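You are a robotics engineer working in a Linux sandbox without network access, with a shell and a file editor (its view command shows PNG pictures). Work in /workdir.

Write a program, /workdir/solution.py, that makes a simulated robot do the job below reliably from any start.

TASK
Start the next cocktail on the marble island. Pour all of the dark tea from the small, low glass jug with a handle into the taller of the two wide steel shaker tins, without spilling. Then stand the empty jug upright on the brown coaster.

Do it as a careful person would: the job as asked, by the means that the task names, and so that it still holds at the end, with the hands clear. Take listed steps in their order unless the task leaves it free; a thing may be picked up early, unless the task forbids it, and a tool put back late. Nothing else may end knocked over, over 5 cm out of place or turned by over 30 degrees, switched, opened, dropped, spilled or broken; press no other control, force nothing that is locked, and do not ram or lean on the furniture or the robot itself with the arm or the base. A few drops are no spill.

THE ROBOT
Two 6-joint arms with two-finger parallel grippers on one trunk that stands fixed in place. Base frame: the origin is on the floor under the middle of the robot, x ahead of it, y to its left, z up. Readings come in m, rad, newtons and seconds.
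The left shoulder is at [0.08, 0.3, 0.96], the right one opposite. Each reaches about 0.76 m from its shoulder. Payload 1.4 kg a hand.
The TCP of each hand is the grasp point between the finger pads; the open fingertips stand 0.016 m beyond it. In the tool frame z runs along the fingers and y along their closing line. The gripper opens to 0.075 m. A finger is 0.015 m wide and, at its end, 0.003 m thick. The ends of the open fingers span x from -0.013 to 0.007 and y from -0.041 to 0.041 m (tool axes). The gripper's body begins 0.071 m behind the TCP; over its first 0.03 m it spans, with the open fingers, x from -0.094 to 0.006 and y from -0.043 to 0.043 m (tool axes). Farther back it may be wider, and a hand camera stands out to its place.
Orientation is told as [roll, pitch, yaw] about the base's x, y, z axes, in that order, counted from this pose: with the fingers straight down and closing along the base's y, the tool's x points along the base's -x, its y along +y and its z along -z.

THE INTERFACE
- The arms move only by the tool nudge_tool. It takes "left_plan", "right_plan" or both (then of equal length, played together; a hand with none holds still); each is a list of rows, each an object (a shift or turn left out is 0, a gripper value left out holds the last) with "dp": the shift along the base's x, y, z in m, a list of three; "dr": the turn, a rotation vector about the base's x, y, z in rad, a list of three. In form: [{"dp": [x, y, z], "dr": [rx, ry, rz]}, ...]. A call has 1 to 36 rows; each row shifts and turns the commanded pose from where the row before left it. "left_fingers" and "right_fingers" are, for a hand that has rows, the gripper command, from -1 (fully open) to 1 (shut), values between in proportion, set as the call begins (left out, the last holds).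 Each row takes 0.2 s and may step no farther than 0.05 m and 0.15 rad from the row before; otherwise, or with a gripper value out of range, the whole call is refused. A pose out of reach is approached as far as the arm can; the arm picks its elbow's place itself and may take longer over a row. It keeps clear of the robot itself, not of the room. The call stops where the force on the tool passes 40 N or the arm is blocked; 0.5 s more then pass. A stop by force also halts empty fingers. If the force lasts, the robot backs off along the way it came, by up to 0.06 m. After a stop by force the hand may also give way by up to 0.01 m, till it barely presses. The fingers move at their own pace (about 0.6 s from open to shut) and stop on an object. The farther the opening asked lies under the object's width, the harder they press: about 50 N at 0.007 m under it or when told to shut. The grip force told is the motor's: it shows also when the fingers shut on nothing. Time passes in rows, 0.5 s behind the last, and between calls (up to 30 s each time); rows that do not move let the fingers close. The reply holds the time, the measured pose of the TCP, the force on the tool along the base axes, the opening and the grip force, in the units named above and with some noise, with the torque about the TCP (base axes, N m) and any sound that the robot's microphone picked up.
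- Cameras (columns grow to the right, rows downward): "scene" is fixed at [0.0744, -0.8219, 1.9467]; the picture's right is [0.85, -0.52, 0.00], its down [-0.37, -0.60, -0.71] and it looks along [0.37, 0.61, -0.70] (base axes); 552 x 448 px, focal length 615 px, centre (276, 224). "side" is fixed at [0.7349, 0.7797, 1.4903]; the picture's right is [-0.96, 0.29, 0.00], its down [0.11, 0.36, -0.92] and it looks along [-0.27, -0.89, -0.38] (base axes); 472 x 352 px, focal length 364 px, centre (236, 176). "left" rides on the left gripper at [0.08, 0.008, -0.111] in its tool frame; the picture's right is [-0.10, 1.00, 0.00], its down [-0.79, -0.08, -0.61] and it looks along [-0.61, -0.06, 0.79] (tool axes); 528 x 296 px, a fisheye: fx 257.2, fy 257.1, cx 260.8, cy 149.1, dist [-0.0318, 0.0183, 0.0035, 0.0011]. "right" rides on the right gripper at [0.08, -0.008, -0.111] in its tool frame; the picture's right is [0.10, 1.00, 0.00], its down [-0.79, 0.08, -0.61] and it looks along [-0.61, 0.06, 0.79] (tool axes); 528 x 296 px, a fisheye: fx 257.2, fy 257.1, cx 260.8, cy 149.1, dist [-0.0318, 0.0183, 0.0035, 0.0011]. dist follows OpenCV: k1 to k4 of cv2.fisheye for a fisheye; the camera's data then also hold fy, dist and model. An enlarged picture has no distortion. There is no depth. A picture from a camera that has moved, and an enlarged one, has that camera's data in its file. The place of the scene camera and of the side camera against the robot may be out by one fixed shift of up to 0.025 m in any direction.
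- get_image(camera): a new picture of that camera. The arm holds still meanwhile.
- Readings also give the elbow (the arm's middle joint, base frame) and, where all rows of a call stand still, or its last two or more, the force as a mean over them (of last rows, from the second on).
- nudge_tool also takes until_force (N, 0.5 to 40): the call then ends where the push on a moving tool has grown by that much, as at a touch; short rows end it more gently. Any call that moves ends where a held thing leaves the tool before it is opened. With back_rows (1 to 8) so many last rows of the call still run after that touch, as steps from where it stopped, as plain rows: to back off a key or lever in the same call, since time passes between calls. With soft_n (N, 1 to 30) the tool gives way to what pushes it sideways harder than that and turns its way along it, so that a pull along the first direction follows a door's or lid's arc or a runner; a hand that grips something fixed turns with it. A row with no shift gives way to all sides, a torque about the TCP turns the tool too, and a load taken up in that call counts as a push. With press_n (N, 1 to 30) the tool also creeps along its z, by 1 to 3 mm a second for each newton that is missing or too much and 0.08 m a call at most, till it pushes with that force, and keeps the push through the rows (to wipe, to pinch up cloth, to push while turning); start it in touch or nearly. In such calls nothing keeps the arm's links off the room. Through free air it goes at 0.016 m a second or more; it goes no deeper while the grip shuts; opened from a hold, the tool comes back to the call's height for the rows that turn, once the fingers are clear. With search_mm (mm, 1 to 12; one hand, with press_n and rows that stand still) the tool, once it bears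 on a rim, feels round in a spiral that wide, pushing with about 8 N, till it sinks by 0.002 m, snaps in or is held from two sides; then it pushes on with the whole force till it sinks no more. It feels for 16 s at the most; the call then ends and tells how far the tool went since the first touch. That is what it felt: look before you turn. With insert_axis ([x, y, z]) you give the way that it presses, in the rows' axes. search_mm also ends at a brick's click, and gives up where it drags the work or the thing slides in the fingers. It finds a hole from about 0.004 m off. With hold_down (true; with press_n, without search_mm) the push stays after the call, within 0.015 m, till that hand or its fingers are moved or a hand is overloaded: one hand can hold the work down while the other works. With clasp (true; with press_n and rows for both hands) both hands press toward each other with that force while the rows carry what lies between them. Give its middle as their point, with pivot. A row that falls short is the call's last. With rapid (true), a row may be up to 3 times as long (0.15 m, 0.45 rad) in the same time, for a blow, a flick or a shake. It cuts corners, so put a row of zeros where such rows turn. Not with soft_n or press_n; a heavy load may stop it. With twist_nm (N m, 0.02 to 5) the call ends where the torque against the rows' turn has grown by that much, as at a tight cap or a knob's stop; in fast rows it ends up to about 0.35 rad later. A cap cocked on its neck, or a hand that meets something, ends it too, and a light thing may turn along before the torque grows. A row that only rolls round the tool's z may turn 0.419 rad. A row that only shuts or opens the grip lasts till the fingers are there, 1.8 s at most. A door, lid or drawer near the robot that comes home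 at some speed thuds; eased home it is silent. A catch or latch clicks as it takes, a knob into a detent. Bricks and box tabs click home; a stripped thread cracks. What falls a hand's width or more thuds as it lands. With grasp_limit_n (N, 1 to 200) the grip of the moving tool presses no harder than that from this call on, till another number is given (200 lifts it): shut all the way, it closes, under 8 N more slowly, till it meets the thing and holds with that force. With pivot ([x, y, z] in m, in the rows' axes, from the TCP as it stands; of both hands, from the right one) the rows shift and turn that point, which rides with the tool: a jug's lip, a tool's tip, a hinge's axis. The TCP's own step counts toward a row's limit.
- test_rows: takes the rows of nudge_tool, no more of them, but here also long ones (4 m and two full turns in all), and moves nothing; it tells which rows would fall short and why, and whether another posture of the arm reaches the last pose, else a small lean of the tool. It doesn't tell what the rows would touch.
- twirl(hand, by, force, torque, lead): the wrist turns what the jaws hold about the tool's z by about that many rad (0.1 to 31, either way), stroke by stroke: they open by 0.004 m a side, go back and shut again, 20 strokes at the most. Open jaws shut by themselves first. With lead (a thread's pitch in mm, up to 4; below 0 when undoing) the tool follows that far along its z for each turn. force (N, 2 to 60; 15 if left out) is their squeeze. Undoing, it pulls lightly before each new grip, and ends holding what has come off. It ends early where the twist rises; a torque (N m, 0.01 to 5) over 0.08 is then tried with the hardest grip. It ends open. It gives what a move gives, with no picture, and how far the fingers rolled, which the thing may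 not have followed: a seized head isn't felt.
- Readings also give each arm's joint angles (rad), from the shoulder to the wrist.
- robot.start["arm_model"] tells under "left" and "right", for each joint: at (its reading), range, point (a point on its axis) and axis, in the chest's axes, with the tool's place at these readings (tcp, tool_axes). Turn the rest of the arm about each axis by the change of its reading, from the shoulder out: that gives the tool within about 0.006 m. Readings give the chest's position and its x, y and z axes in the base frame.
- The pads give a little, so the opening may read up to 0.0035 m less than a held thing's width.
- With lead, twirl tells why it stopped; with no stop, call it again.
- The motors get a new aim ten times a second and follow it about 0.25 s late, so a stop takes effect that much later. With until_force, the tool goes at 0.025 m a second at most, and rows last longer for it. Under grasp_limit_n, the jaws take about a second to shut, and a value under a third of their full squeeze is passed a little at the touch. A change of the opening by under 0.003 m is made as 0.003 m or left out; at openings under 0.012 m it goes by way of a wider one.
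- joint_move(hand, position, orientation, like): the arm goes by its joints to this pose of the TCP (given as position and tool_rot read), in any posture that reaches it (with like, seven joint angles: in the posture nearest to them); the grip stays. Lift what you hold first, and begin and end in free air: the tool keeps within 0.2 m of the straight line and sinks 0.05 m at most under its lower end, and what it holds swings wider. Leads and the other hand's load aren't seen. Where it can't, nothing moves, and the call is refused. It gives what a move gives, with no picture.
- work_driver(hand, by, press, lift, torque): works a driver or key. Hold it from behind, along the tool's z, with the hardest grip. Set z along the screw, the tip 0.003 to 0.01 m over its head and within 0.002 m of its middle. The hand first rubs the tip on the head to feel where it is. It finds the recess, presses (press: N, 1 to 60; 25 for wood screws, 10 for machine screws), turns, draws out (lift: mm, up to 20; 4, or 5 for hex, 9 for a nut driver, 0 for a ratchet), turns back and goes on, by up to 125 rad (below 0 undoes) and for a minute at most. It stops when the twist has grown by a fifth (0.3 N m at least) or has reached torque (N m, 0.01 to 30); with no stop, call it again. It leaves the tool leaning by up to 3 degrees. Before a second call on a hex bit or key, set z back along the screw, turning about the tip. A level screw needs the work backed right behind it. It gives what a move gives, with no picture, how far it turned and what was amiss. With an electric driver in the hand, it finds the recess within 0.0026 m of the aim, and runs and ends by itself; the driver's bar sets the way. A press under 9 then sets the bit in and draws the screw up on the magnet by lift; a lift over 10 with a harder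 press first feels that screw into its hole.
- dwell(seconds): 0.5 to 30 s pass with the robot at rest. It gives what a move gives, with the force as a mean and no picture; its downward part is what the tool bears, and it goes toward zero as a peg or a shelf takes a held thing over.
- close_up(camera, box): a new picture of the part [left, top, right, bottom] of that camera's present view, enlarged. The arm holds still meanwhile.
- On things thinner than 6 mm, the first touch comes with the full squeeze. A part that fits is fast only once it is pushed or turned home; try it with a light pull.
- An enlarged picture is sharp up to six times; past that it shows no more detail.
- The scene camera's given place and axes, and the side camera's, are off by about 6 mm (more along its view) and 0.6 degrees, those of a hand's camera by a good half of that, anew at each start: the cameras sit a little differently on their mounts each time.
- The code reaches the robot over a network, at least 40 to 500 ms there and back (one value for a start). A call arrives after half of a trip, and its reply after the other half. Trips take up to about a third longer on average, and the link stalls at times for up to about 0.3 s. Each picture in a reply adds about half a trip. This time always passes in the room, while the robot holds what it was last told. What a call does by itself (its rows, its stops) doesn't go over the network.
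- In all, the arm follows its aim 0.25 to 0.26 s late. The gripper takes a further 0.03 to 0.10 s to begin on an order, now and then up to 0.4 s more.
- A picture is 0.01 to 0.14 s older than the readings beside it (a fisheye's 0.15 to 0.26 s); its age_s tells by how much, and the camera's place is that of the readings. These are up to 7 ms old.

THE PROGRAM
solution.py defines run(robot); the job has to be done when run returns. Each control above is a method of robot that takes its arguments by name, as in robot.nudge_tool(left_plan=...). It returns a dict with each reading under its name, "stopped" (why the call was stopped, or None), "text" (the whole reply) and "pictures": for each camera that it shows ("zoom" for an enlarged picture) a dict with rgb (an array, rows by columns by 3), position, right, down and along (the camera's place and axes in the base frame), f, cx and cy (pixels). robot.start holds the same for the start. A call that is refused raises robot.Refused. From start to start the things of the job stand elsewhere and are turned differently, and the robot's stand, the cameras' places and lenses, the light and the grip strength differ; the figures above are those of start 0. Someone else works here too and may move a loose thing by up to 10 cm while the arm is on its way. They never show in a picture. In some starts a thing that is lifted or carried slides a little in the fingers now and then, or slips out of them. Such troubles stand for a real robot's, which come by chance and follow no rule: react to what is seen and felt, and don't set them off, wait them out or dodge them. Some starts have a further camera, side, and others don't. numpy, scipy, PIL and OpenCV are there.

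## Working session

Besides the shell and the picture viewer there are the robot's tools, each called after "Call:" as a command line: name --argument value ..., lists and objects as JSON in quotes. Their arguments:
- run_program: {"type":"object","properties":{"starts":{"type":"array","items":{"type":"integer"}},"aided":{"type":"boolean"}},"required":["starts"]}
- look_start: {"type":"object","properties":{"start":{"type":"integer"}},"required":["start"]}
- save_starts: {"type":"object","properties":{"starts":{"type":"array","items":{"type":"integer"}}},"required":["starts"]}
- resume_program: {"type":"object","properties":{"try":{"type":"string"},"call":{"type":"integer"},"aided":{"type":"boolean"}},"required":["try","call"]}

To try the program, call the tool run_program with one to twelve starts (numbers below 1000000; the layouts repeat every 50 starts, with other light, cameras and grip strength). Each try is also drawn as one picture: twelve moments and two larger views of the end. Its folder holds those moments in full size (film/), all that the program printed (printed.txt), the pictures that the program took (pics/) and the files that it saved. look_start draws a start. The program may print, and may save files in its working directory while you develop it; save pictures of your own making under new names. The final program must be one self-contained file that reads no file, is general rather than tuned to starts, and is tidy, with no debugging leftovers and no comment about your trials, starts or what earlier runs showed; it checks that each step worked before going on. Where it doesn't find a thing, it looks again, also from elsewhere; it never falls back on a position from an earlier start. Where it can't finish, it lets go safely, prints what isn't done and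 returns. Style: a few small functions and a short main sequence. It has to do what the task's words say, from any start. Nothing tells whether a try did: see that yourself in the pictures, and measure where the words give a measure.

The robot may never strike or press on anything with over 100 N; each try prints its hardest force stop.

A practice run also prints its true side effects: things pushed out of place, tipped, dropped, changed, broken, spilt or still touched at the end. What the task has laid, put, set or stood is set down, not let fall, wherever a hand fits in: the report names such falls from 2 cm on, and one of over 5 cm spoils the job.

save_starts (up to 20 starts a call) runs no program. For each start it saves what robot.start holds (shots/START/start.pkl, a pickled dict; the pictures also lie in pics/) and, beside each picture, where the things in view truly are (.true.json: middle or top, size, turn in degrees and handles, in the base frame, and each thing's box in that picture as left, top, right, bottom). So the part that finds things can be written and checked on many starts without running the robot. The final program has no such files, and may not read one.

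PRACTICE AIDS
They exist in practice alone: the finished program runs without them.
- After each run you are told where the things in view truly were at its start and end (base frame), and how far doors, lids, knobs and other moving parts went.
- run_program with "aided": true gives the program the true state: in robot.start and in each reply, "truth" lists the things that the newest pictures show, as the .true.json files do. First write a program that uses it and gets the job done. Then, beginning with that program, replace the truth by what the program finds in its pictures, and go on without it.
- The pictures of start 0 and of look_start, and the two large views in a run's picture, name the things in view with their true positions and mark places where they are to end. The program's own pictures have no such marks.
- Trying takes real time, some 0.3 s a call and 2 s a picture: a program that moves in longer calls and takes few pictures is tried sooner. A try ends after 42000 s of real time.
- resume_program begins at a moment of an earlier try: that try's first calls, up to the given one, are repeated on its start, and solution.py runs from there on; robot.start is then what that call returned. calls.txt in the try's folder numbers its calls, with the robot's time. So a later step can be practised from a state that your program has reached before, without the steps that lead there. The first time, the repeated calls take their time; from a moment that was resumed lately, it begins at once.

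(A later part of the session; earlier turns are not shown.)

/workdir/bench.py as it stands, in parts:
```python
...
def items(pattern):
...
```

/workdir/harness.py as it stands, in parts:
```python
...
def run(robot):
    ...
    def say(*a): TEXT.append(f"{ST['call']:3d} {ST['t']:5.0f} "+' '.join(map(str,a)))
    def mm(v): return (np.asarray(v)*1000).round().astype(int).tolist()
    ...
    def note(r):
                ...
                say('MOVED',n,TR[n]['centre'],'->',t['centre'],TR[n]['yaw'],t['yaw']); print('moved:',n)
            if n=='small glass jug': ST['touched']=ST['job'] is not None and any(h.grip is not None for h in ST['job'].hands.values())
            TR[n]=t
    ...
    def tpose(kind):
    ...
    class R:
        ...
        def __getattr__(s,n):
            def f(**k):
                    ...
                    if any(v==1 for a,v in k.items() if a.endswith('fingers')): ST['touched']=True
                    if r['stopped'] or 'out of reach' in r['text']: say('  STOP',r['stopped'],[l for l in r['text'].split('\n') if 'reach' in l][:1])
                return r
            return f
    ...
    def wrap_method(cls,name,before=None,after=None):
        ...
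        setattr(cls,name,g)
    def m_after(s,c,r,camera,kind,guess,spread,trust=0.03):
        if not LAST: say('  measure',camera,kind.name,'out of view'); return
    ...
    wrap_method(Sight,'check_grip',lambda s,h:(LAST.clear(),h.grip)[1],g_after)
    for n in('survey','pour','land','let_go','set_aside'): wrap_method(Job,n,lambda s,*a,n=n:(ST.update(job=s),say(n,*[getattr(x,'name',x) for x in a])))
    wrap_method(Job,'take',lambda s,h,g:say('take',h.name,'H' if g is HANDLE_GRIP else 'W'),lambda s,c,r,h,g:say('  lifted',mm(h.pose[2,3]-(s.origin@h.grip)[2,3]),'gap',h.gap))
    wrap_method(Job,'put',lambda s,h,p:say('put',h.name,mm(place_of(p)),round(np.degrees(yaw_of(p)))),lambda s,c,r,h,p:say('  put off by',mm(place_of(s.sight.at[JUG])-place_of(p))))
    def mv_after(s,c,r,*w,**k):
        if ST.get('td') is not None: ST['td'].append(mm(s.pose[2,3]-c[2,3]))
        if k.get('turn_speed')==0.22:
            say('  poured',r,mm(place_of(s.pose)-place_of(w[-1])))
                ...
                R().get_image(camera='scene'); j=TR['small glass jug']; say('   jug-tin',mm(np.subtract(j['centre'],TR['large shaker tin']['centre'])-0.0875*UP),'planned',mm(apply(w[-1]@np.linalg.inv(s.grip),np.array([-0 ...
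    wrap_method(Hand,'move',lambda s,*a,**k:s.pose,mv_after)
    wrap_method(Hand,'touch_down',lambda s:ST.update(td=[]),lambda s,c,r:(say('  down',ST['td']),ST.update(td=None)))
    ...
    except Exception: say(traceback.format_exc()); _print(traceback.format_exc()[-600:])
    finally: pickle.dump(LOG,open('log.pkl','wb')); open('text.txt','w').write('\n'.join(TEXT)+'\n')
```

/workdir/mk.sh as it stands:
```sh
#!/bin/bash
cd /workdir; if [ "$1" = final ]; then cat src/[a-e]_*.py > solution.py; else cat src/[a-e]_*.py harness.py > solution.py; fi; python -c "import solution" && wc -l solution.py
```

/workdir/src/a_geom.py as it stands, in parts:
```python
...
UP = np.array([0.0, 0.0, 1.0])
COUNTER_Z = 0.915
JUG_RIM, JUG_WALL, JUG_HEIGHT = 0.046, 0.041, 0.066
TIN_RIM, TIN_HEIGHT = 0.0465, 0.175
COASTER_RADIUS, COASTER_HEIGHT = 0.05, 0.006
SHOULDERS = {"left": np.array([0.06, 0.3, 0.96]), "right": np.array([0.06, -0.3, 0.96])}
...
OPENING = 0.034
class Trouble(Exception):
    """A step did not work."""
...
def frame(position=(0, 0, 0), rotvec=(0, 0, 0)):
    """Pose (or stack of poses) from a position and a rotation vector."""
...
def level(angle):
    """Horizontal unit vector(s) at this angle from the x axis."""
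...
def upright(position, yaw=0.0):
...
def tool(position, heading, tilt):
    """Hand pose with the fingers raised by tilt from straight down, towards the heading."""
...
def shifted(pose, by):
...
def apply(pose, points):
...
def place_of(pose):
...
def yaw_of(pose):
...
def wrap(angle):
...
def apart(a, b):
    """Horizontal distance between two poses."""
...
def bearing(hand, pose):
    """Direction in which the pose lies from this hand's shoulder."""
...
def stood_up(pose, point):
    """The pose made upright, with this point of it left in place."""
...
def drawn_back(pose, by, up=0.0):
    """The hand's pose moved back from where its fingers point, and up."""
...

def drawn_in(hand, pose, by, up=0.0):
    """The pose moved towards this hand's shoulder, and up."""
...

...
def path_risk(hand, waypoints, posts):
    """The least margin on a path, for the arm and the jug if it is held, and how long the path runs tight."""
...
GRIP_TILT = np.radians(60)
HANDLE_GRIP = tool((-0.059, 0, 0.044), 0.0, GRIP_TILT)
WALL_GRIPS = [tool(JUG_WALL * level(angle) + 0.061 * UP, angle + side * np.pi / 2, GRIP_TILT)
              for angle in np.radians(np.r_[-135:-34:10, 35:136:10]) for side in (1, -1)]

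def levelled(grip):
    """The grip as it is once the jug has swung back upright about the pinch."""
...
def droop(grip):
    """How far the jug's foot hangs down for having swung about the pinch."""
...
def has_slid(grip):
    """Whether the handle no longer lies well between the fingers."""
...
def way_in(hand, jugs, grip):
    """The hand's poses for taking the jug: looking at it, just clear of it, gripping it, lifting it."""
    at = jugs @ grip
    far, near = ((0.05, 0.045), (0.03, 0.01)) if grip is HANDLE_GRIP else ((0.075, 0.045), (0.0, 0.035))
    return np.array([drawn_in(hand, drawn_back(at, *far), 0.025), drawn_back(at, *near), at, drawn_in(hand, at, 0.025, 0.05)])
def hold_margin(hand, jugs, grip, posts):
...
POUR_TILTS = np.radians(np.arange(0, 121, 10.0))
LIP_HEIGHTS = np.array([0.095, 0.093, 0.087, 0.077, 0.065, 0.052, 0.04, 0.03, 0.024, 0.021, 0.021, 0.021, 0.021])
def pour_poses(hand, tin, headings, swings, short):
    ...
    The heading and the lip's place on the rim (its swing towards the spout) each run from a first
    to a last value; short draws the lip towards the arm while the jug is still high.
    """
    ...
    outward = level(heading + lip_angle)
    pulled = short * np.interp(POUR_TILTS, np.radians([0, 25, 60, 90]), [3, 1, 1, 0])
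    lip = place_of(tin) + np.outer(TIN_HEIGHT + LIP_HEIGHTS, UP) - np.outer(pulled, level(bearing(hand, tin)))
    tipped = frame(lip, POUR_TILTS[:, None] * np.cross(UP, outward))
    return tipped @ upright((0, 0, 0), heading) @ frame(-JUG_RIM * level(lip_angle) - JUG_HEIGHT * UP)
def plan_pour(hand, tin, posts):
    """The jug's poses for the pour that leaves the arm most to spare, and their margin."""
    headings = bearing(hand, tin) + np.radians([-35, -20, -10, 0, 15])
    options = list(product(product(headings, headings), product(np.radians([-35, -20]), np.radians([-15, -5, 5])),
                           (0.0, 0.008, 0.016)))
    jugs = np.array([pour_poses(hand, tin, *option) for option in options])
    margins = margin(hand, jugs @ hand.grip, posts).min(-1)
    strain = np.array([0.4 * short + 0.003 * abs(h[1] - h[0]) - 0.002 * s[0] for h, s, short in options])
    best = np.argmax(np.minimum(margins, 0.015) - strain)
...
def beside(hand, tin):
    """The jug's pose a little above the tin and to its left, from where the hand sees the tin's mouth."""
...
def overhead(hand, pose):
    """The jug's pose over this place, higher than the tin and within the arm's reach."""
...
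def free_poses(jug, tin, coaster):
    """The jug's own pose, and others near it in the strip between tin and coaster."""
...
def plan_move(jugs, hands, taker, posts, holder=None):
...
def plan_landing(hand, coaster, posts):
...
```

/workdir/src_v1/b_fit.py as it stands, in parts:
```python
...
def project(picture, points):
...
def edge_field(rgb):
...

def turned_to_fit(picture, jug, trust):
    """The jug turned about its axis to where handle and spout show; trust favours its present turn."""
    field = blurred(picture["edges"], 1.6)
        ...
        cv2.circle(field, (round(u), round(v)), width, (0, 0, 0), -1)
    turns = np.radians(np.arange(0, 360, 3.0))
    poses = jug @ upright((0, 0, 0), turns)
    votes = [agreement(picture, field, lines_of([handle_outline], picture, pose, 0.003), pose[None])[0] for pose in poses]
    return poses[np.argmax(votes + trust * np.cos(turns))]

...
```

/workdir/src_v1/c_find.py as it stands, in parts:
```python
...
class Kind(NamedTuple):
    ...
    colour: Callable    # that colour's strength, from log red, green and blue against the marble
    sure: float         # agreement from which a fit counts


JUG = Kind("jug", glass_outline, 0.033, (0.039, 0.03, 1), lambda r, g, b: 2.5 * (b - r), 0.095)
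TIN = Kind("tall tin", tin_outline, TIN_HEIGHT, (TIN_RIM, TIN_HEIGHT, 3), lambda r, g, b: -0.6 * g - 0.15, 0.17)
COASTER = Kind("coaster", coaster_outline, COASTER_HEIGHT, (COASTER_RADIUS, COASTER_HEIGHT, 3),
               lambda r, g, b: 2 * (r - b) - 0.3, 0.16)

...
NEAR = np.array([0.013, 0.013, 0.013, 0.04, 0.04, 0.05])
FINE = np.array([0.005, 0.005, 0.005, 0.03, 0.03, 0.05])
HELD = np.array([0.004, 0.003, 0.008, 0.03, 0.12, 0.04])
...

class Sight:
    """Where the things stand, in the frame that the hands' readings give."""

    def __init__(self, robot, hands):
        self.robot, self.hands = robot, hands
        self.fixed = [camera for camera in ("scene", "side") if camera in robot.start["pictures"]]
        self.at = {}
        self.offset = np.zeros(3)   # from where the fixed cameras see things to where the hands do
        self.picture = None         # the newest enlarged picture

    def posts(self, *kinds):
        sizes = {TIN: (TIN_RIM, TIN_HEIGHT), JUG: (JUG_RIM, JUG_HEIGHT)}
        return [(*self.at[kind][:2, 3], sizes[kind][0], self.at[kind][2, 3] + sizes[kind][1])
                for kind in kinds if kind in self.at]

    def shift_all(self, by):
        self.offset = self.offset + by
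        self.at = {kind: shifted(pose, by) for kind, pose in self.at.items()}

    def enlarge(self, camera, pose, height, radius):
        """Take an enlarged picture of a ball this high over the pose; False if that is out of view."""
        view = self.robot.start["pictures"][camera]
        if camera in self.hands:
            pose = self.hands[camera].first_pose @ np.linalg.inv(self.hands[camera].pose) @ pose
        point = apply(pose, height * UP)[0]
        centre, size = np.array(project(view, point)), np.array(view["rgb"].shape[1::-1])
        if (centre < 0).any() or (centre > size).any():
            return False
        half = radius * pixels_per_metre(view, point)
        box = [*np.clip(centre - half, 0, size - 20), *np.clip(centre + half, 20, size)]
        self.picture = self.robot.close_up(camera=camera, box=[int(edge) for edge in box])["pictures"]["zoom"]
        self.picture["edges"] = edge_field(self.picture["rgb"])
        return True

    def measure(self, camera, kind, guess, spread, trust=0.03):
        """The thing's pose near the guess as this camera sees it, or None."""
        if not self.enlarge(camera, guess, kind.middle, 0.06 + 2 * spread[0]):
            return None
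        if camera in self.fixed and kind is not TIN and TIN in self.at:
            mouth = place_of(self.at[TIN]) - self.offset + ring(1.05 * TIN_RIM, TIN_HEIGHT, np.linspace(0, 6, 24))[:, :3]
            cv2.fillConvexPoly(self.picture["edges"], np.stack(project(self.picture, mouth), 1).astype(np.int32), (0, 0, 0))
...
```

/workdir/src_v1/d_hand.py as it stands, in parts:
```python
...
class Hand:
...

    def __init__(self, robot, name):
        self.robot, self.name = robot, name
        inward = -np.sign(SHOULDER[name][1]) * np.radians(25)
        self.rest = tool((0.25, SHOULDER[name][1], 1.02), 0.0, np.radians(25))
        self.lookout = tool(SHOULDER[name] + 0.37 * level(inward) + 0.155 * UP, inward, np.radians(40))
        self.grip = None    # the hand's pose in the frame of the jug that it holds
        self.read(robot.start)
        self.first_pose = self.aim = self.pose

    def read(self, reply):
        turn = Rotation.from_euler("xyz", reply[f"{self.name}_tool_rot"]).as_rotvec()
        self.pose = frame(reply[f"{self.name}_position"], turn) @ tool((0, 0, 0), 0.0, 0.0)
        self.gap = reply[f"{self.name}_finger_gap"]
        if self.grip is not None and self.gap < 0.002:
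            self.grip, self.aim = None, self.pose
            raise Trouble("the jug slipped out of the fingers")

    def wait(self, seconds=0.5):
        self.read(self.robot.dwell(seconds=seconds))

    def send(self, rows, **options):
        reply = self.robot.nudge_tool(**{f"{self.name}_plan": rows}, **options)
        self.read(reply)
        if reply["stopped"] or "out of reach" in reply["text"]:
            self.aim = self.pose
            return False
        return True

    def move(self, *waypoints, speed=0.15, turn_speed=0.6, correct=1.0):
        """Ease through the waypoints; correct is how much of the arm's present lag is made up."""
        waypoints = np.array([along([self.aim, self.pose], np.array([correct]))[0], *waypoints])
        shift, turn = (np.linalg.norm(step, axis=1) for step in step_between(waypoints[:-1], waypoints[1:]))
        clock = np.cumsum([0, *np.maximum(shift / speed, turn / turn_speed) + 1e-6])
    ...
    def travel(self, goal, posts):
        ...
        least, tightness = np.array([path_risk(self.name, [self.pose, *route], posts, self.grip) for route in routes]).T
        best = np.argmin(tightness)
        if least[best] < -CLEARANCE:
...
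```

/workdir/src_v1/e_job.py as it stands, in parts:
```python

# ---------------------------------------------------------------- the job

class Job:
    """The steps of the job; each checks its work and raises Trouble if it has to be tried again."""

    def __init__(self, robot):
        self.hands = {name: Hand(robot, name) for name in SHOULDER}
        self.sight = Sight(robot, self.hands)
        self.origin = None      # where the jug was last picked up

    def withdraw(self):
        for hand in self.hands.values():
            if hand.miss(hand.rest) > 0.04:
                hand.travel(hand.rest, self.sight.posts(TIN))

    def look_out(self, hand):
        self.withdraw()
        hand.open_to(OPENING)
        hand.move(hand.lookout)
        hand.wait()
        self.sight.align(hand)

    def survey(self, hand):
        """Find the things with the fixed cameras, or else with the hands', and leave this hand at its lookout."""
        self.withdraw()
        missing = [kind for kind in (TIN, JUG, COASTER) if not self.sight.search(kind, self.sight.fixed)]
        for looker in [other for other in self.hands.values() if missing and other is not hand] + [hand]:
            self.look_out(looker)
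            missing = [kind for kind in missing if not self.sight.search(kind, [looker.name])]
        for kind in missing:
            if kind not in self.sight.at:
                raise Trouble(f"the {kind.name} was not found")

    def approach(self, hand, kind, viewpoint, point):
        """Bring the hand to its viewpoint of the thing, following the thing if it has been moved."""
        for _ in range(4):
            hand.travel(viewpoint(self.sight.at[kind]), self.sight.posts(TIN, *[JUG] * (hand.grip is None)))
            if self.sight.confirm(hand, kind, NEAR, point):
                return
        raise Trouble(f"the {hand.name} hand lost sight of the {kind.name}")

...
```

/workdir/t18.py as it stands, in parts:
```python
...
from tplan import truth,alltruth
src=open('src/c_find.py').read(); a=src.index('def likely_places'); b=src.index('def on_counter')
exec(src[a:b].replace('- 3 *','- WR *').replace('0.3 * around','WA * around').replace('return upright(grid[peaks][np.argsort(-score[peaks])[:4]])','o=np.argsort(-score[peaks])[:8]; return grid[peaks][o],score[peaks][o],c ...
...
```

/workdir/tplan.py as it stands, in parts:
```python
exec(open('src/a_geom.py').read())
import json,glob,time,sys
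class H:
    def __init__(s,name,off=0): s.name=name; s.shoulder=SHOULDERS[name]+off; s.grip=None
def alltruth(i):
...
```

```bash
cd /workdir && python - <<'E'
def sub(f,a,b):
    s=open(f).read(); assert s.count(a)==1,(f,a,s.count(a)); open(f,'w').write(s.replace(a,b))
f='src/a_geom.py'
sub(f,'''WALL_GRIPS = [tool(JUG_WALL * level(angle) + 0.061 * UP, angle + side * np.pi / 2, GRIP_TILT)
''','''WALL_GRIPS = [drawn_back(tool(JUG_WALL * level(angle), angle + side * np.pi / 2, GRIP_TILT), 0.003, 0.061)
''')
sub(f,"((0.075, 0.045), (0.0, 0.035))","((0.07, 0.045), (0.02, 0.035))")
sub(f,'''    pulled = short * np.interp(POUR_TILTS, np.radians([0, 25, 60, 90]), [3, 1, 1, 0])
    lip = place_of(tin) + np.outer(TIN_HEIGHT + LIP_HEIGHTS, UP) - np.outer(pulled, level(bearing(hand, tin)))
''','''    pulled = np.interp(POUR_TILTS, np.radians([0, 20, 40]), [0.045 + short, short, 0])
    lip = (place_of(tin) + np.outer(TIN_HEIGHT + LIP_HEIGHTS, UP) - 0.005 * outward
           - np.outer(pulled, level(bearing(hand, tin))))
''')
sub(f,'''    headings = bearing(hand, tin) + np.radians([-35, -20, -10, 0, 15])
    options = list(product(product(headings, headings), product(np.radians([-35, -20]), np.radians([-15, -5, 5])),
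                           (0.0, 0.008, 0.016)))
''','''    headings = bearing(hand, tin) + np.radians([-45, -30, -20, -10, 0, 15])
    options = list(product(product(headings, headings), product(np.radians([-35, -20]), np.radians([-15, -5, 5])),
                           (0.0, 0.015, 0.03)))
''')
sub(f,"[0.4 * short + 0.003","[0.2 * short + 0.003")
sub(f,"short draws the lip towards the arm while the jug is still high.","short draws the lip towards the arm till the tea begins to flow.")

f='src/b_fit.py'
sub(f,'''def turned_to_fit(picture, jug, trust):
    """The jug turned about its axis to where handle and spout show; trust favours its present turn."""''','''def turned_to_fit(picture, jug):
    """The jug turned about its axis to where handle and spout show."""''')
sub(f,'''    turns = np.radians(np.arange(0, 360, 3.0))
    poses = jug @ upright((0, 0, 0), turns)
''','''    poses = jug @ upright((0, 0, 0), np.radians(np.arange(0, 360, 3.0)))
''')
sub(f,"np.argmax(votes + trust * np.cos(turns))","np.argmax(votes)")

f='src/c_find.py'
s=open(f).read(); s=s[:s.index('class Sight:')]
s+='''class Sight:
    """Where the things stand. The fixed cameras set the frame; a hand's camera fits that hand into it."""

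    def __init__(self, robot, hands):
        self.robot, self.hands = robot, {hand.name: hand for hand in hands}
        self.fixed = [camera for camera in ("scene", "side") if camera in robot.start["pictures"]]
        self.at = {}
        self.picture = None     # the newest enlarged picture

    def posts(self, *kinds):
        sizes = {TIN: (TIN_RIM, TIN_HEIGHT), JUG: (JUG_RIM, JUG_HEIGHT)}
        return [(*self.at[kind][:2, 3], sizes[kind][0], self.at[kind][2, 3] + sizes[kind][1])
                for kind in kinds if kind in self.at]

    def placed(self, camera, picture):
        """The picture with a hand camera's place corrected as the hand's is."""
        offset = self.hands[camera].offset if camera in self.hands else 0
        return {**picture, "position": np.add(picture["position"], offset)}

    def enlarge(self, camera, pose, height, radius):
        """Take an enlarged picture of a ball this high over the pose; False if that is out of view."""
        view = self.robot.start["pictures"][camera]
        if camera in self.hands:
            pose = self.hands[camera].first_pose @ np.linalg.inv(self.hands[camera].pose) @ pose
        point = apply(pose, height * UP)[0]
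        centre, size = np.array(project(view, point)), np.array(view["rgb"].shape[1::-1])
        if (centre < 0).any() or (centre > size).any():
            return False
        half = radius * pixels_per_metre(view, point)
        box = [int(edge) for edge in (*np.clip(centre - half, 0, size - 20), *np.clip(centre + half, 20, size))]
        self.picture = self.placed(camera, self.robot.close_up(camera=camera, box=box)["pictures"]["zoom"])
        self.picture["edges"] = edge_field(self.picture["rgb"])
        return True

    def measure(self, camera, kind, guess, spread, is_search=False):
        """The thing's pose near the guess as this camera sees it, or None."""
        if not self.enlarge(camera, guess, kind.middle, 0.06 + 2 * spread[0]):
            return None
        if camera in self.fixed and kind is not TIN and TIN in self.at:
            mouth = place_of(self.at[TIN]) + ring(1.05 * TIN_RIM, TIN_HEIGHT, np.linspace(0, 6, 24))[:, :3]
            cv2.fillConvexPoly(self.picture["edges"], np.stack(project(self.picture, mouth), 1).astype(np.int32), (0, 0, 0))
        pose, quality = fit(self.picture, [kind.outline], guess, spread, kind.middle * UP)
        if kind is JUG:
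            turned = turned_to_fit(self.picture, pose) if is_search else pose @ frame(rotvec=wrap(yaw_of(guess) - yaw_of(pose)) * UP)
            pose, quality = fit(self.picture, [glass_outline, handle_outline], turned, np.minimum(spread, FINE), kind.middle * UP)
        return pose if quality > (kind.sure if is_search else kind.likely) else None

    def search(self, kind, cameras):
        """Look for the thing on the whole counter, or near its last place, with one camera after the other."""
        for camera in cameras:
            is_fixed = camera in self.fixed
            picture = self.placed(camera, self.robot.get_image(camera=camera)["pictures"][camera])
            guesses = [(pose, FIXED if is_fixed else FAR) for pose in likely_places(picture, kind)]
            if kind in self.at:
                guesses = [guess for guess in guesses if apart(guess[0], self.at[kind]) < 0.17]
                guesses += [(self.at[kind], WIDE)] * (kind is JUG)
            for guess, spread in guesses:
                pose = self.measure(camera, kind, guess, spread, is_search=True)
                if pose is not None and abs(pose[2, 3] - COUNTER_Z) < 0.05:
                    self.at[kind] = on_counter(pose, picture, True) if is_fixed else stood_up(pose, kind.middle * UP)
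                    return True
        return False

    def align(self, hand):
        """Correct the hand's place roughly, by a thing that it sees from afar and a fixed camera sees too."""
        for kind in (JUG, COASTER):
            pose = self.measure(hand.name, kind, self.at[kind], FAR) if self.search(kind, self.fixed) else None
            if pose is not None:
                seen = 0.6 * place_of(pose) + 0.4 * place_of(on_counter(pose, self.picture, False))
                return hand.relocate(place_of(self.at[kind]) - seen)

    def track(self, hand, kind, spread, point):
        """Whether the hand sees the thing about where it is known to be; if so, that point of it corrects the hand's place."""
        hand.wait()
        pose = self.measure(hand.name, kind, self.at[kind], spread)
        if pose is None or apart(stood_up(pose, point), self.at[kind]) > 2.3 * spread[0]:
            return False
        hand.relocate(place_of(self.at[kind]) - place_of(stood_up(pose, point)))
        self.at[kind] = upright(place_of(self.at[kind]), yaw_of(pose))
        return True

    def confirm(self, hand, kind, point):
        """Track the thing, looking for it anew if it is not in its place. Reflections can pass for the tin, so it always is."""
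        if kind is TIN:
            self.search(TIN, self.fixed)
        return (self.track(hand, kind, NEAR, point)
                or self.search(kind, self.fixed + [hand.name]) and self.track(hand, kind, FAR, point))

    def check_grip(self, hand):
        """Measure how the jug now lies in the fingers of the resting hand, and return its pose."""
        jug = hand.pose @ np.linalg.inv(hand.grip)
        if self.enlarge(hand.name, jug, JUG.middle, 0.08):
            pose, quality = fit(self.picture, [glass_outline, handle_outline], jug, HELD, place_of(hand.grip))
            if quality > JUG.likely:
                jug, hand.grip = pose, np.linalg.inv(pose) @ hand.pose
        return jug
'''
open(f,'w').write(s)
sub(f,"    sure: float         # agreement from which a fit counts\n","    sure: float         # agreement from which a fit counts in a search\n    likely: float       # and where the thing is known to be\n")
sub(f,"2.5 * (b - r), 0.095)","2.5 * (b - r), 0.1, 0.095)")
sub(f,"-0.6 * g - 0.15, 0.17)","-0.6 * g - 0.15, 0.23, 0.11)")
sub(f,"- 0.3, 0.16)","- 0.3, 0.17, 0.15)")
sub(f,"FINE = np.array([0.005, 0.005, 0.005,","FINE = np.array([0.005, 0.005, 0.005,")

f='src/d_hand.py'
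s=open(f).read()
a=s.index('    def __init__'); b=s.index('    def wait(')
s=s[:a]+'''    def __init__(self, robot, name):
        self.robot, self.name = robot, name
        self.offset = np.zeros(3)   # added to the readings, as the hand's camera has shown them to be out
        self.grip = None            # the hand's pose in the frame of the jug that it holds
        self.read(robot.start)
        self.first_pose = self.aim = self.pose

    @property
    def shoulder(self):
        return SHOULDERS[self.name] + self.offset

    @property
    def rest(self):
        return tool(self.shoulder + (0.19, 0, 0.06), 0.0, np.radians(25))

    @property
    def lookout(self):
        inward = -np.sign(self.shoulder[1]) * np.radians(25)
        return tool(self.shoulder + 0.37 * level(inward) + 0.155 * UP, inward, np.radians(40))

    def relocate(self, by):
        self.offset, self.pose, self.aim = self.offset + by, shifted(self.pose, by), shifted(self.aim, by)

    def read(self, reply):
        turn = Rotation.from_euler("xyz", reply[f"{self.name}_tool_rot"]).as_rotvec()
        self.pose = frame(reply[f"{self.name}_position"] + self.offset, turn) @ tool((0, 0, 0), 0.0, 0.0)
        self.gap = reply[f"{self.name}_finger_gap"]
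        if self.grip is not None and self.gap < 0.002:
            self.grip, self.aim = None, self.pose
            raise Trouble("the jug slipped out of the fingers")

'''+s[b:]
a=s.index('        def drawn_in'); b=s.index('        best = np.argmin(tightness)')
s=s[:a]+'''        routes = [[goal]] + [[drawn_in(self, self.pose, first), drawn_in(self, goal, last), goal]
                             for first, last in product((0, 0.05, 0.1, 0.17), repeat=2)]
        least, tightness = np.array([path_risk(self, [self.pose, *route], posts) for route in routes]).T
'''+s[b:]
open(f,'w').write(s)

open('src/e_job.py','w').write('''

# ---------------------------------------------------------------- the job

MOUTH = TIN_HEIGHT * UP


class Job:
    """The steps of the job; each checks its work and raises Trouble if it has to be tried again."""

    def __init__(self, robot):
        self.hands = self.left, self.right = Hand(robot, "left"), Hand(robot, "right")
        self.sight = Sight(robot, self.hands)
        self.origin = None      # where the jug was last picked up

    def withdraw(self):
        for hand in self.hands:
            if hand.miss(hand.rest) > 0.04:
                hand.travel(hand.rest, self.sight.posts(TIN))

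    def survey(self):
        """Find the things with the fixed cameras, or else with the hands', and align the hands."""
        sight = self.sight
        self.withdraw()
        missing = [kind for kind in (TIN, JUG, COASTER) if not sight.search(kind, sight.fixed)]
        for hand in self.hands:
            if missing or not hand.offset.any():
                hand.open_to(OPENING)
                hand.move(hand.lookout)
                hand.wait()
                if not hand.offset.any():
                    sight.align(hand)
                missing = [kind for kind in missing if not sight.search(kind, [hand.name])]
                self.withdraw()
        for kind in missing:
            if kind not in sight.at:
                raise Trouble(f"the {kind.name} was not found")

    def approach(self, hand, kind, viewpoint, point):
        """Bring the hand to its viewpoint of the thing, following the thing if it has been moved."""
        sight = self.sight
        for _ in range(4):
            hand.travel(viewpoint(sight.at[kind]), sight.posts(TIN, *[JUG] * (hand.grip is None)))
            if sight.confirm(hand, kind, point) and hand.miss(viewpoint(sight.at[kind])) < 0.04:
                return
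        if hand.grip is None:
            hand.relocate(-hand.offset)
        raise Trouble(f"the {hand.name} hand lost sight of the {kind.name}")

    def check_handle(self, hand):
        self.sight.check_grip(hand)
        if has_slid(hand.grip):
            raise Trouble("the jug has slid in the fingers")

    def take(self, hand, grip):
        """Close in on the jug by sight, grip it and lift it a little."""
        sight = self.sight
        self.approach(hand, JUG, lambda jug: way_in(hand, jug, grip)[0], place_of(grip))
        sight.search(TIN, sight.fixed)
        if hold_margin(hand, sight.at[JUG], grip, sight.posts(TIN)) < -0.005:
            raise Trouble("the jug stands badly for this grip")
        hand.settle(way_in(hand, sight.at[JUG], grip)[1], 0.006)
        if not sight.track(hand, JUG, 1.5 * FINE, place_of(grip)):
            raise Trouble("the jug is no longer in front of the fingers")
        self.origin = sight.at[JUG]
        hand.settle(self.origin @ grip)
        if hand.miss(self.origin @ grip) > 0.012:
            raise Trouble("the fingers did not get to the jug")
        hand.open_to(0)
        hand.grip = np.linalg.inv(self.origin) @ hand.pose
        hand.wait()
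        hand.move(drawn_in(hand, hand.pose, 0.03, 0.06), speed=0.05)
        if grip is HANDLE_GRIP:
            hand.wait()
            self.check_handle(hand)

    def carry_over(self, hand, place):
        hand.travel(overhead(hand, place) @ hand.grip, self.sight.posts(TIN))

    def put(self, hand, place):
        """Set the held jug down there and draw the open hand away."""
        if hand.pose[2, 3] > COUNTER_Z + TIN_HEIGHT:
            self.carry_over(hand, place)
        goal = shifted(place @ levelled(hand.grip), droop(hand.grip) * UP)
        hand.travel(drawn_in(hand, goal, 0.018, 0.035), self.sight.posts(TIN))
        hand.settle(shifted(goal, 0.015 * UP), 0.004)
        self.release(hand)

    def release(self, hand):
        if hand.grip is not None:
            hand.touch_down()
            self.sight.at[JUG] = stood_up(hand.pose @ np.linalg.inv(levelled(hand.grip)), place_of(hand.grip))
        hand.grip = None
        hand.open_to(OPENING)
        hand.move(drawn_back(hand.pose, 0.015, 0.04), drawn_back(hand.pose, 0.08, 0.055), speed=0.06)

    def next_move(self, jug, taker, holder=None):
        jugs = free_poses(jug, self.sight.at[TIN], self.sight.at[COASTER])
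        return plan_move(jugs, self.hands, taker, self.sight.posts(TIN), holder)

    def get_hold(self, taker):
        """Take the jug by its handle with this hand, turning it on the counter first where needed."""
        for _ in range(6):
            self.survey()
            hand, grip, goal = self.next_move(self.sight.at[JUG], taker)
            self.take(hand, grip)
            if goal is None:
                return
            self.put(hand, goal)
        raise Trouble("the jug's handle could not be brought within reach")

    def tip(self, hand):
        """Tip the jug over the tin in stages, with a look at both before each, and bring it upright again."""
        sight, tin = self.sight, self.sight.at[TIN]
        jugs, spare = plan_pour(hand, tin, sight.posts(TIN))
        if spare < -0.012:
            raise Trouble("the tin is out of reach for pouring")
        hand.move(*jugs[:3] @ hand.grip, speed=0.06, turn_speed=0.3)
        sight.search(TIN, sight.fixed)
        if apart(sight.at[TIN], tin) < 0.015:
            sight.at[TIN] = tin
            if sight.track(hand, TIN, 1.5 * FINE, MOUTH):
                for stage in np.split(jugs[3:], [1, 3, 5, 7]):
                    sight.check_grip(hand)
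                    hand.move(*stage @ hand.grip, speed=0.04, turn_speed=0.22, correct=0.7)
                    sight.track(hand, TIN, 1.5 * FINE, MOUTH)
                hand.wait(2)
                hand.move(*jugs[11:1:-1] @ hand.grip, turn_speed=0.5, correct=0)
        hand.move(jugs[0] @ hand.grip, turn_speed=0.5)

    def pour(self):
        """Empty the jug into the tall tin."""
        hand, sight = self.right, self.sight
        self.get_hold(hand)
        self.carry_over(hand, self.origin)
        for _ in range(4):
            self.approach(hand, TIN, lambda tin: beside(hand, tin) @ hand.grip, MOUTH)
            self.check_handle(hand)
            self.tip(hand)
            hand.travel(beside(hand, sight.at[TIN]) @ hand.grip, sight.posts(TIN))
            hand.wait()
            jug = sight.check_grip(hand)
            if not shows_tea(sight.picture, jug):
                return
        raise Trouble("there is still tea in the jug")

    def landing(self, hand):
        """The jug's pose on the coaster for this hand."""
        place, spare = plan_landing(hand, self.sight.at[COASTER], self.sight.posts(TIN))
        if spare < -0.004:
            raise Trouble(f"the {hand.name} hand does not reach the coaster")
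        return place

    def land(self):
        """Stand the jug on the coaster, by way of the left hand if the right one does not reach it well."""
        hand, sight = self.right, self.sight
        if hand.grip is not None:
            sight.search(COASTER, sight.fixed)
            if plan_landing(hand, sight.at[COASTER], sight.posts(TIN))[1] < 0.012:
                self.put(hand, self.next_move(self.origin, self.left, holder=hand)[2])
        if hand.grip is not None:
            self.carry_over(hand, sight.at[COASTER])
        else:
            hand = self.left
            self.survey()
            if apart(sight.at[JUG], sight.at[COASTER]) < 0.015:
                return
            self.get_hold(hand)
        self.approach(hand, COASTER, lambda _: drawn_back(self.landing(hand) @ levelled(hand.grip), 0.07, 0.055 + droop(hand.grip)),
                      COASTER_HEIGHT * UP)
        sight.check_grip(hand)
        self.put(hand, self.landing(hand))
        hand.wait()
        jug, coaster = (sight.measure(hand.name, kind, sight.at[kind], NEAR) for kind in (JUG, COASTER))
        if jug is None or apart(jug, sight.at[COASTER] if coaster is None else coaster) > 0.02:
            raise Trouble("the jug is not seen on the middle of the coaster")
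        self.withdraw()

    def let_go(self):
        """Set down what is held, and draw the hands clear."""
        for hand in self.hands:
            with suppress(Trouble):
                if hand.grip is not None:
                    self.put(hand, self.origin)
            if hand.grip is not None or (hand.pose[2, 3] < COUNTER_Z + 0.14 and hand.pose[0, 3] > 0.42):
                self.release(hand)
        self.withdraw()


def run(robot):
    job = Job(robot)
    steps = {"pouring the tea into the tall tin": job.pour, "standing the jug on the coaster": job.land}
    for _ in range(10):
        try:
            for name, step in list(steps.items()):
                step()
                del steps[name]
            return
        except (Trouble, robot.Refused) as trouble:
            print(f"Trouble while {name}: {trouble}.")
            with suppress(Trouble, robot.Refused):
                job.let_go()
    print("Not done:", " and ".join(steps))
''')

f='harness.py'
sub(f,"ST['job'].hands.values()","ST['job'].hands")
sub(f,"say('  STOP',r['stopped'],[l for l in r['text'].split('\\n') if 'reach' in l][:1])","h=[a[:-5] for a in k if a.endswith('_plan')][0]; say('  STOP',h,(r['stopped'] or '')[:60],[l.split('(',1)[1][:90] for l in r['text'].split('\\n') if 'reach' in l][:1],np.round(r[h+'_joint angles'],2).tolist())")
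sub(f,"def m_after(s,c,r,camera,kind,guess,spread,trust=0.03):","def m_after(s,c,r,camera,kind,guess,spread,is_search=False):")
sub(f,"for n in('survey','pour','land','let_go','set_aside')","for n in('survey','pour','land','let_go')")
sub(f,"say('take',h.name,'H' if g is HANDLE_GRIP else 'W')","say('take',h.name,'H' if g is HANDLE_GRIP else 'W',mm(hold_margin(h,s.sight.at[JUG],g,s.sight.posts(TIN))),'off',mm(h.offset))")
s=open(f).read(); a=s.index("        if k.get('turn_speed')==0.22:"); b=s.index("    wrap_method(Hand,'move'")
s=s[:a]+'''        if k.get('turn_speed') in (0.22,0.3): ST['stage']=apply(w[-1]@np.linalg.inv(s.grip),np.array([-0.01,0,0.0335]))[0]-place_of(ST['job'].sight.at[TIN])-TIN_HEIGHT*UP
    def tr_after(s,c,r,hand,kind,spread,point):
        if ST.get('stage') is not None and 'truth' in robot.start:
            j=TR['small glass jug']; say('   stage',j['tilt'],mm(np.subtract(j['centre'],TR['large shaker tin']['centre'])-0.0875*UP-ST.pop('stage')))
    wrap_method(Sight,'track',None,tr_after)
'''+s[b:]
s=s.replace("    finally:","""    finally:
        j,c=tpose(JUG),tpose(COASTER)
        if j is not None: say('final',mm(place_of(j)-place_of(c)))
       """)
open(f,'w').write(s)
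E
tail -8 harness.py; ./mk.sh; export OMP_NUM_THREADS=1 OPENBLAS_NUM_THREADS=1; python tplan.py 1 | tr -s ' ' | awk '/pour -|W-|rt -| [0-9] land/' | grep -v 'pour [5-9] '
```

```text
    def print2(*a): say('PRINT',*a); _print(*a)
    G['print']=print2
    try: _run(R())
    except Exception: say(traceback.format_exc()); _print(traceback.format_exc()[-600:])
    finally:
        j,c=tpose(JUG),tpose(COASTER)
        if j is not None: say('final',mm(place_of(j)-place_of(c)))
        pickle.dump(LOG,open('log.pkl','wb')); open('text.txt','w').write('\n'.join(TEXT)+'\n')
1003 solution.py
 6 y -18 lH98>47 rH39 pour -1 land -19 102 >39 lH47 rt -8 b 232
23 y 115 lW30>47 lW45>50 rH48 pour 4 land -79 97 >39 lH36 rt 6 b 152
33 y -46 lH78>47 rH55 pour -9 land -37 90 >55 lH47 rt -14 b 181
```

Call:
run_program --starts '[2,13,38,7]' --aided true

```text
start 2: the program ran to its end; ended at 380 s after 257 calls; force stops 0; side effects: spilled 4 ml or g; something was spilt; picture: runs/015_start2/film.png
truly, at the start (base frame, m): small glass jug middle [0.652, -0.06, 0.948], turned 163.0 degrees; large shaker tin middle [0.687, -0.225, 1.003], turned -7.0 degrees; coaster middle [0.569, 0.15, 0.918], turned 170.0 degrees; vodka bottle middle [0.73, 0.293, 1.067], turned 82.0 degrees; tall cocktail glass middle [0.7, -0.473, 0.994], turned 90.0 degrees; ice cube middle [0.685, -0.467, 1.054], turned 71.0 degrees; ice cube middle [0.715, -0.464, 1.055], turned -56.0 degrees; tall cocktail glass middle [0.696, -0.572, 0.994], turned 90.0 degrees
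truly, at the end (base frame, m): small glass jug middle [0.567, 0.15, 0.954], turned 43.0 degrees; large shaker tin middle [0.687, -0.225, 1.003], turned -7.0 degrees; coaster middle [0.569, 0.15, 0.918], turned 170.0 degrees
truly, parts that move: island barware drawer slides from 0 (shut) to 400 (open) mm: 0 at the start, 0 to 0 on the way, 0 at the end
moved: small glass jug
moved: small glass jug
moved: small glass jug
Trouble while pouring the tea into the tall tin: the jug slipped out of the fingers.
moved: small glass jug

start 13: the program ran to its end; ended at 188 s after 126 calls; force stops 0; side effects: none; picture: runs/015_start13/film.png
truly, at the start (base frame, m): small glass jug middle [0.624, -0.009, 0.948], turned -79.0 degrees; large shaker tin middle [0.58, -0.17, 1.003], turned -15.0 degrees; coaster middle [0.541, 0.231, 0.918], turned -35.0 degrees; vodka bottle middle [0.68, 0.293, 1.067], turned 82.0 degrees; tall cocktail glass middle [0.65, -0.473, 0.994], turned 90.0 degrees; ice cube middle [0.635, -0.467, 1.054], turned 71.0 degrees; ice cube middle [0.665, -0.464, 1.055], turned -56.0 degrees; tall cocktail glass middle [0.646, -0.572, 0.994], turned 90.0 degrees; long bar spoon middle [0.807, 0.123, 0.921], turned -175.0 degrees; wooden cork stopper middle [0.68, 0.293, 1.219], turned 82.0 degrees; steel jigger middle [0.814, 0.172, 0.976], turned 90.0 degrees; black napkin middle [0.778, 0.076, 0.917], its own corners [[0.871, 0.01, 0.916], [0.872, 0.016, 0.917], [0.864, 0.014, 0.918], [0.864, 0.016, 0.919]], 26% lying open
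truly, at the end (base frame, m): small glass jug middle [0.527, 0.232, 0.954], turned 43.0 degrees; large shaker tin middle [0.58, -0.17, 1.003], turned -15.0 degrees; coaster middle [0.541, 0.231, 0.918], turned -35.0 degrees; ice cube middle [0.635, -0.467, 1.054], turned 71.0 degrees; vodka bottle middle [0.68, 0.293, 1.067], turned 82.0 degrees; tall cocktail glass middle [0.65, -0.473, 0.994], turned 90.0 degrees; ice cube middle [0.665, -0.464, 1.055], turned -56.0 degrees
truly, parts that move: island barware drawer slides from 0 (shut) to 400 (open) mm: 0 at the start, 0 to 0 on the way, 0 at the end
moved: small glass jug

start 38: the program ran to its end; ended at 240 s after 152 calls; force stops 0; side effects: something was spilt; picture: runs/015_start38/film.png
truly, at the start (base frame, m): small glass jug middle [0.617, -0.036, 0.948], turned -171.0 degrees; large shaker tin middle [0.611, -0.229, 1.003], turned -22.0 degrees; coaster middle [0.525, 0.115, 0.918], turned -105.0 degrees; vodka bottle middle [0.68, 0.243, 1.067], turned 82.0 degrees; tall cocktail glass middle [0.65, -0.523, 0.994], turned 90.0 degrees; ice cube middle [0.635, -0.517, 1.054], turned 71.0 degrees; ice cube middle [0.665, -0.514, 1.055], turned -56.0 degrees; tall cocktail glass middle [0.646, -0.622, 0.994], turned 90.0 degrees; island barware drawer middle [0.748, -0.075, 0.763], slid to 0.0 (shut 0.0, open 0.4); wooden cork stopper middle [0.68, 0.243, 1.219], turned 82.0 degrees; long bar spoon middle [0.807, 0.073, 0.921], turned -175.0 degrees; measuring jug middle [0.78, 0.51, 0.987], turned 150.0 degrees
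truly, at the end (base frame, m): small glass jug middle [0.516, 0.107, 0.954], turned 45.0 degrees; large shaker tin middle [0.611, -0.229, 1.003], turned -22.0 degrees; coaster middle [0.525, 0.115, 0.918], turned -105.0 degrees; vodka bottle middle [0.68, 0.243, 1.067], turned 82.0 degrees; ice cube middle [0.635, -0.517, 1.054], turned 71.0 degrees
truly, parts that move: island barware drawer slides from 0 (shut) to 400 (open) mm: 0 at the start, 0 to 0 on the way, 0 at the end

start 7: the program ran to its end; ended at 215 s after 166 calls; force stops 0; side effects: tea jug broken; spilled 138 ml or g; spilled 10 ml, which were soaked up; tea jug was dropped, not set down; something was spilt; picture: runs/015_start7/film.png
truly, at the start (base frame, m): small glass jug middle [0.59, 0.043, 0.948], turned -90.0 degrees; large shaker tin middle [0.572, -0.222, 1.003], turned -126.0 degrees; coaster middle [0.545, 0.251, 0.918], turned -136.0 degrees; vodka bottle middle [0.68, 0.293, 1.067], turned 82.0 degrees; tall cocktail glass middle [0.65, -0.473, 0.994], turned 90.0 degrees; ice cube middle [0.635, -0.467, 1.054], turned 71.0 degrees; ice cube middle [0.665, -0.464, 1.055], turned -56.0 degrees; tall cocktail glass middle [0.646, -0.572, 0.994], turned 90.0 degrees; ice cube middle [0.636, -0.565, 1.055], turned 70.0 degrees; ice cube middle [0.661, -0.573, 1.057], turned -94.0 degrees; long bar spoon middle [0.807, 0.123, 0.921], turned -175.0 degrees; wooden cork stopper middle [0.68, 0.293, 1.219], turned 82.0 degrees; steel jigger middle [0.814, 0.172, 0.976], turned 90.0 degrees; black napkin middle [0.778, 0.076, 0.917], its own corners [[0.871, 0.01, 0.916], [0.872, 0.016, 0.917], [0.864, 0.014, 0.918], [0.864, 0.016, 0.919]], 26% lying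 open
truly, at the end (base frame, m): small glass jug middle [-4.525, 108.901, -60.026], turned -146.0 degrees; large shaker tin middle [0.572, -0.222, 1.003], turned -126.0 degrees; coaster middle [0.545, 0.251, 0.918], turned -136.0 degrees; ice cube middle [0.635, -0.467, 1.054], turned 71.0 degrees; vodka bottle middle [0.68, 0.293, 1.067], turned 82.0 degrees; tall cocktail glass middle [0.65, -0.473, 0.994], turned 90.0 degrees; ice cube middle [0.665, -0.464, 1.055], turned -56.0 degrees
truly, parts that move: island barware drawer slides from 0 (shut) to 400 (open) mm: 0 at the start, 0 to 0 on the way, 0 at the end
Trouble while pouring the tea into the tall tin: the jug has slid in the fingers.
Trouble while pouring the tea into the tall tin: the jug slipped out of the fingers.
Trouble while pouring the tea into the tall tin: the left arm has no clear way.
Trouble while pouring the tea into the tall tin: the left arm has no clear way.
Trouble while pouring the tea into the tall tin: the left arm has no clear way.
Trouble while pouring the tea into the tall tin: the left arm has no clear way.
Trouble while pouring the tea into the tall tin: the left arm has no clear way.
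Trouble while pouring the tea into the tall tin: the left arm has no clear way.
Trouble while pouring the tea into the tall tin: the left arm has no clear way.
Trouble while pouring the tea into the tall tin: the left arm has no clear way.
Not done: pouring the tea into the tall tin and standing the jug on the coaster
```

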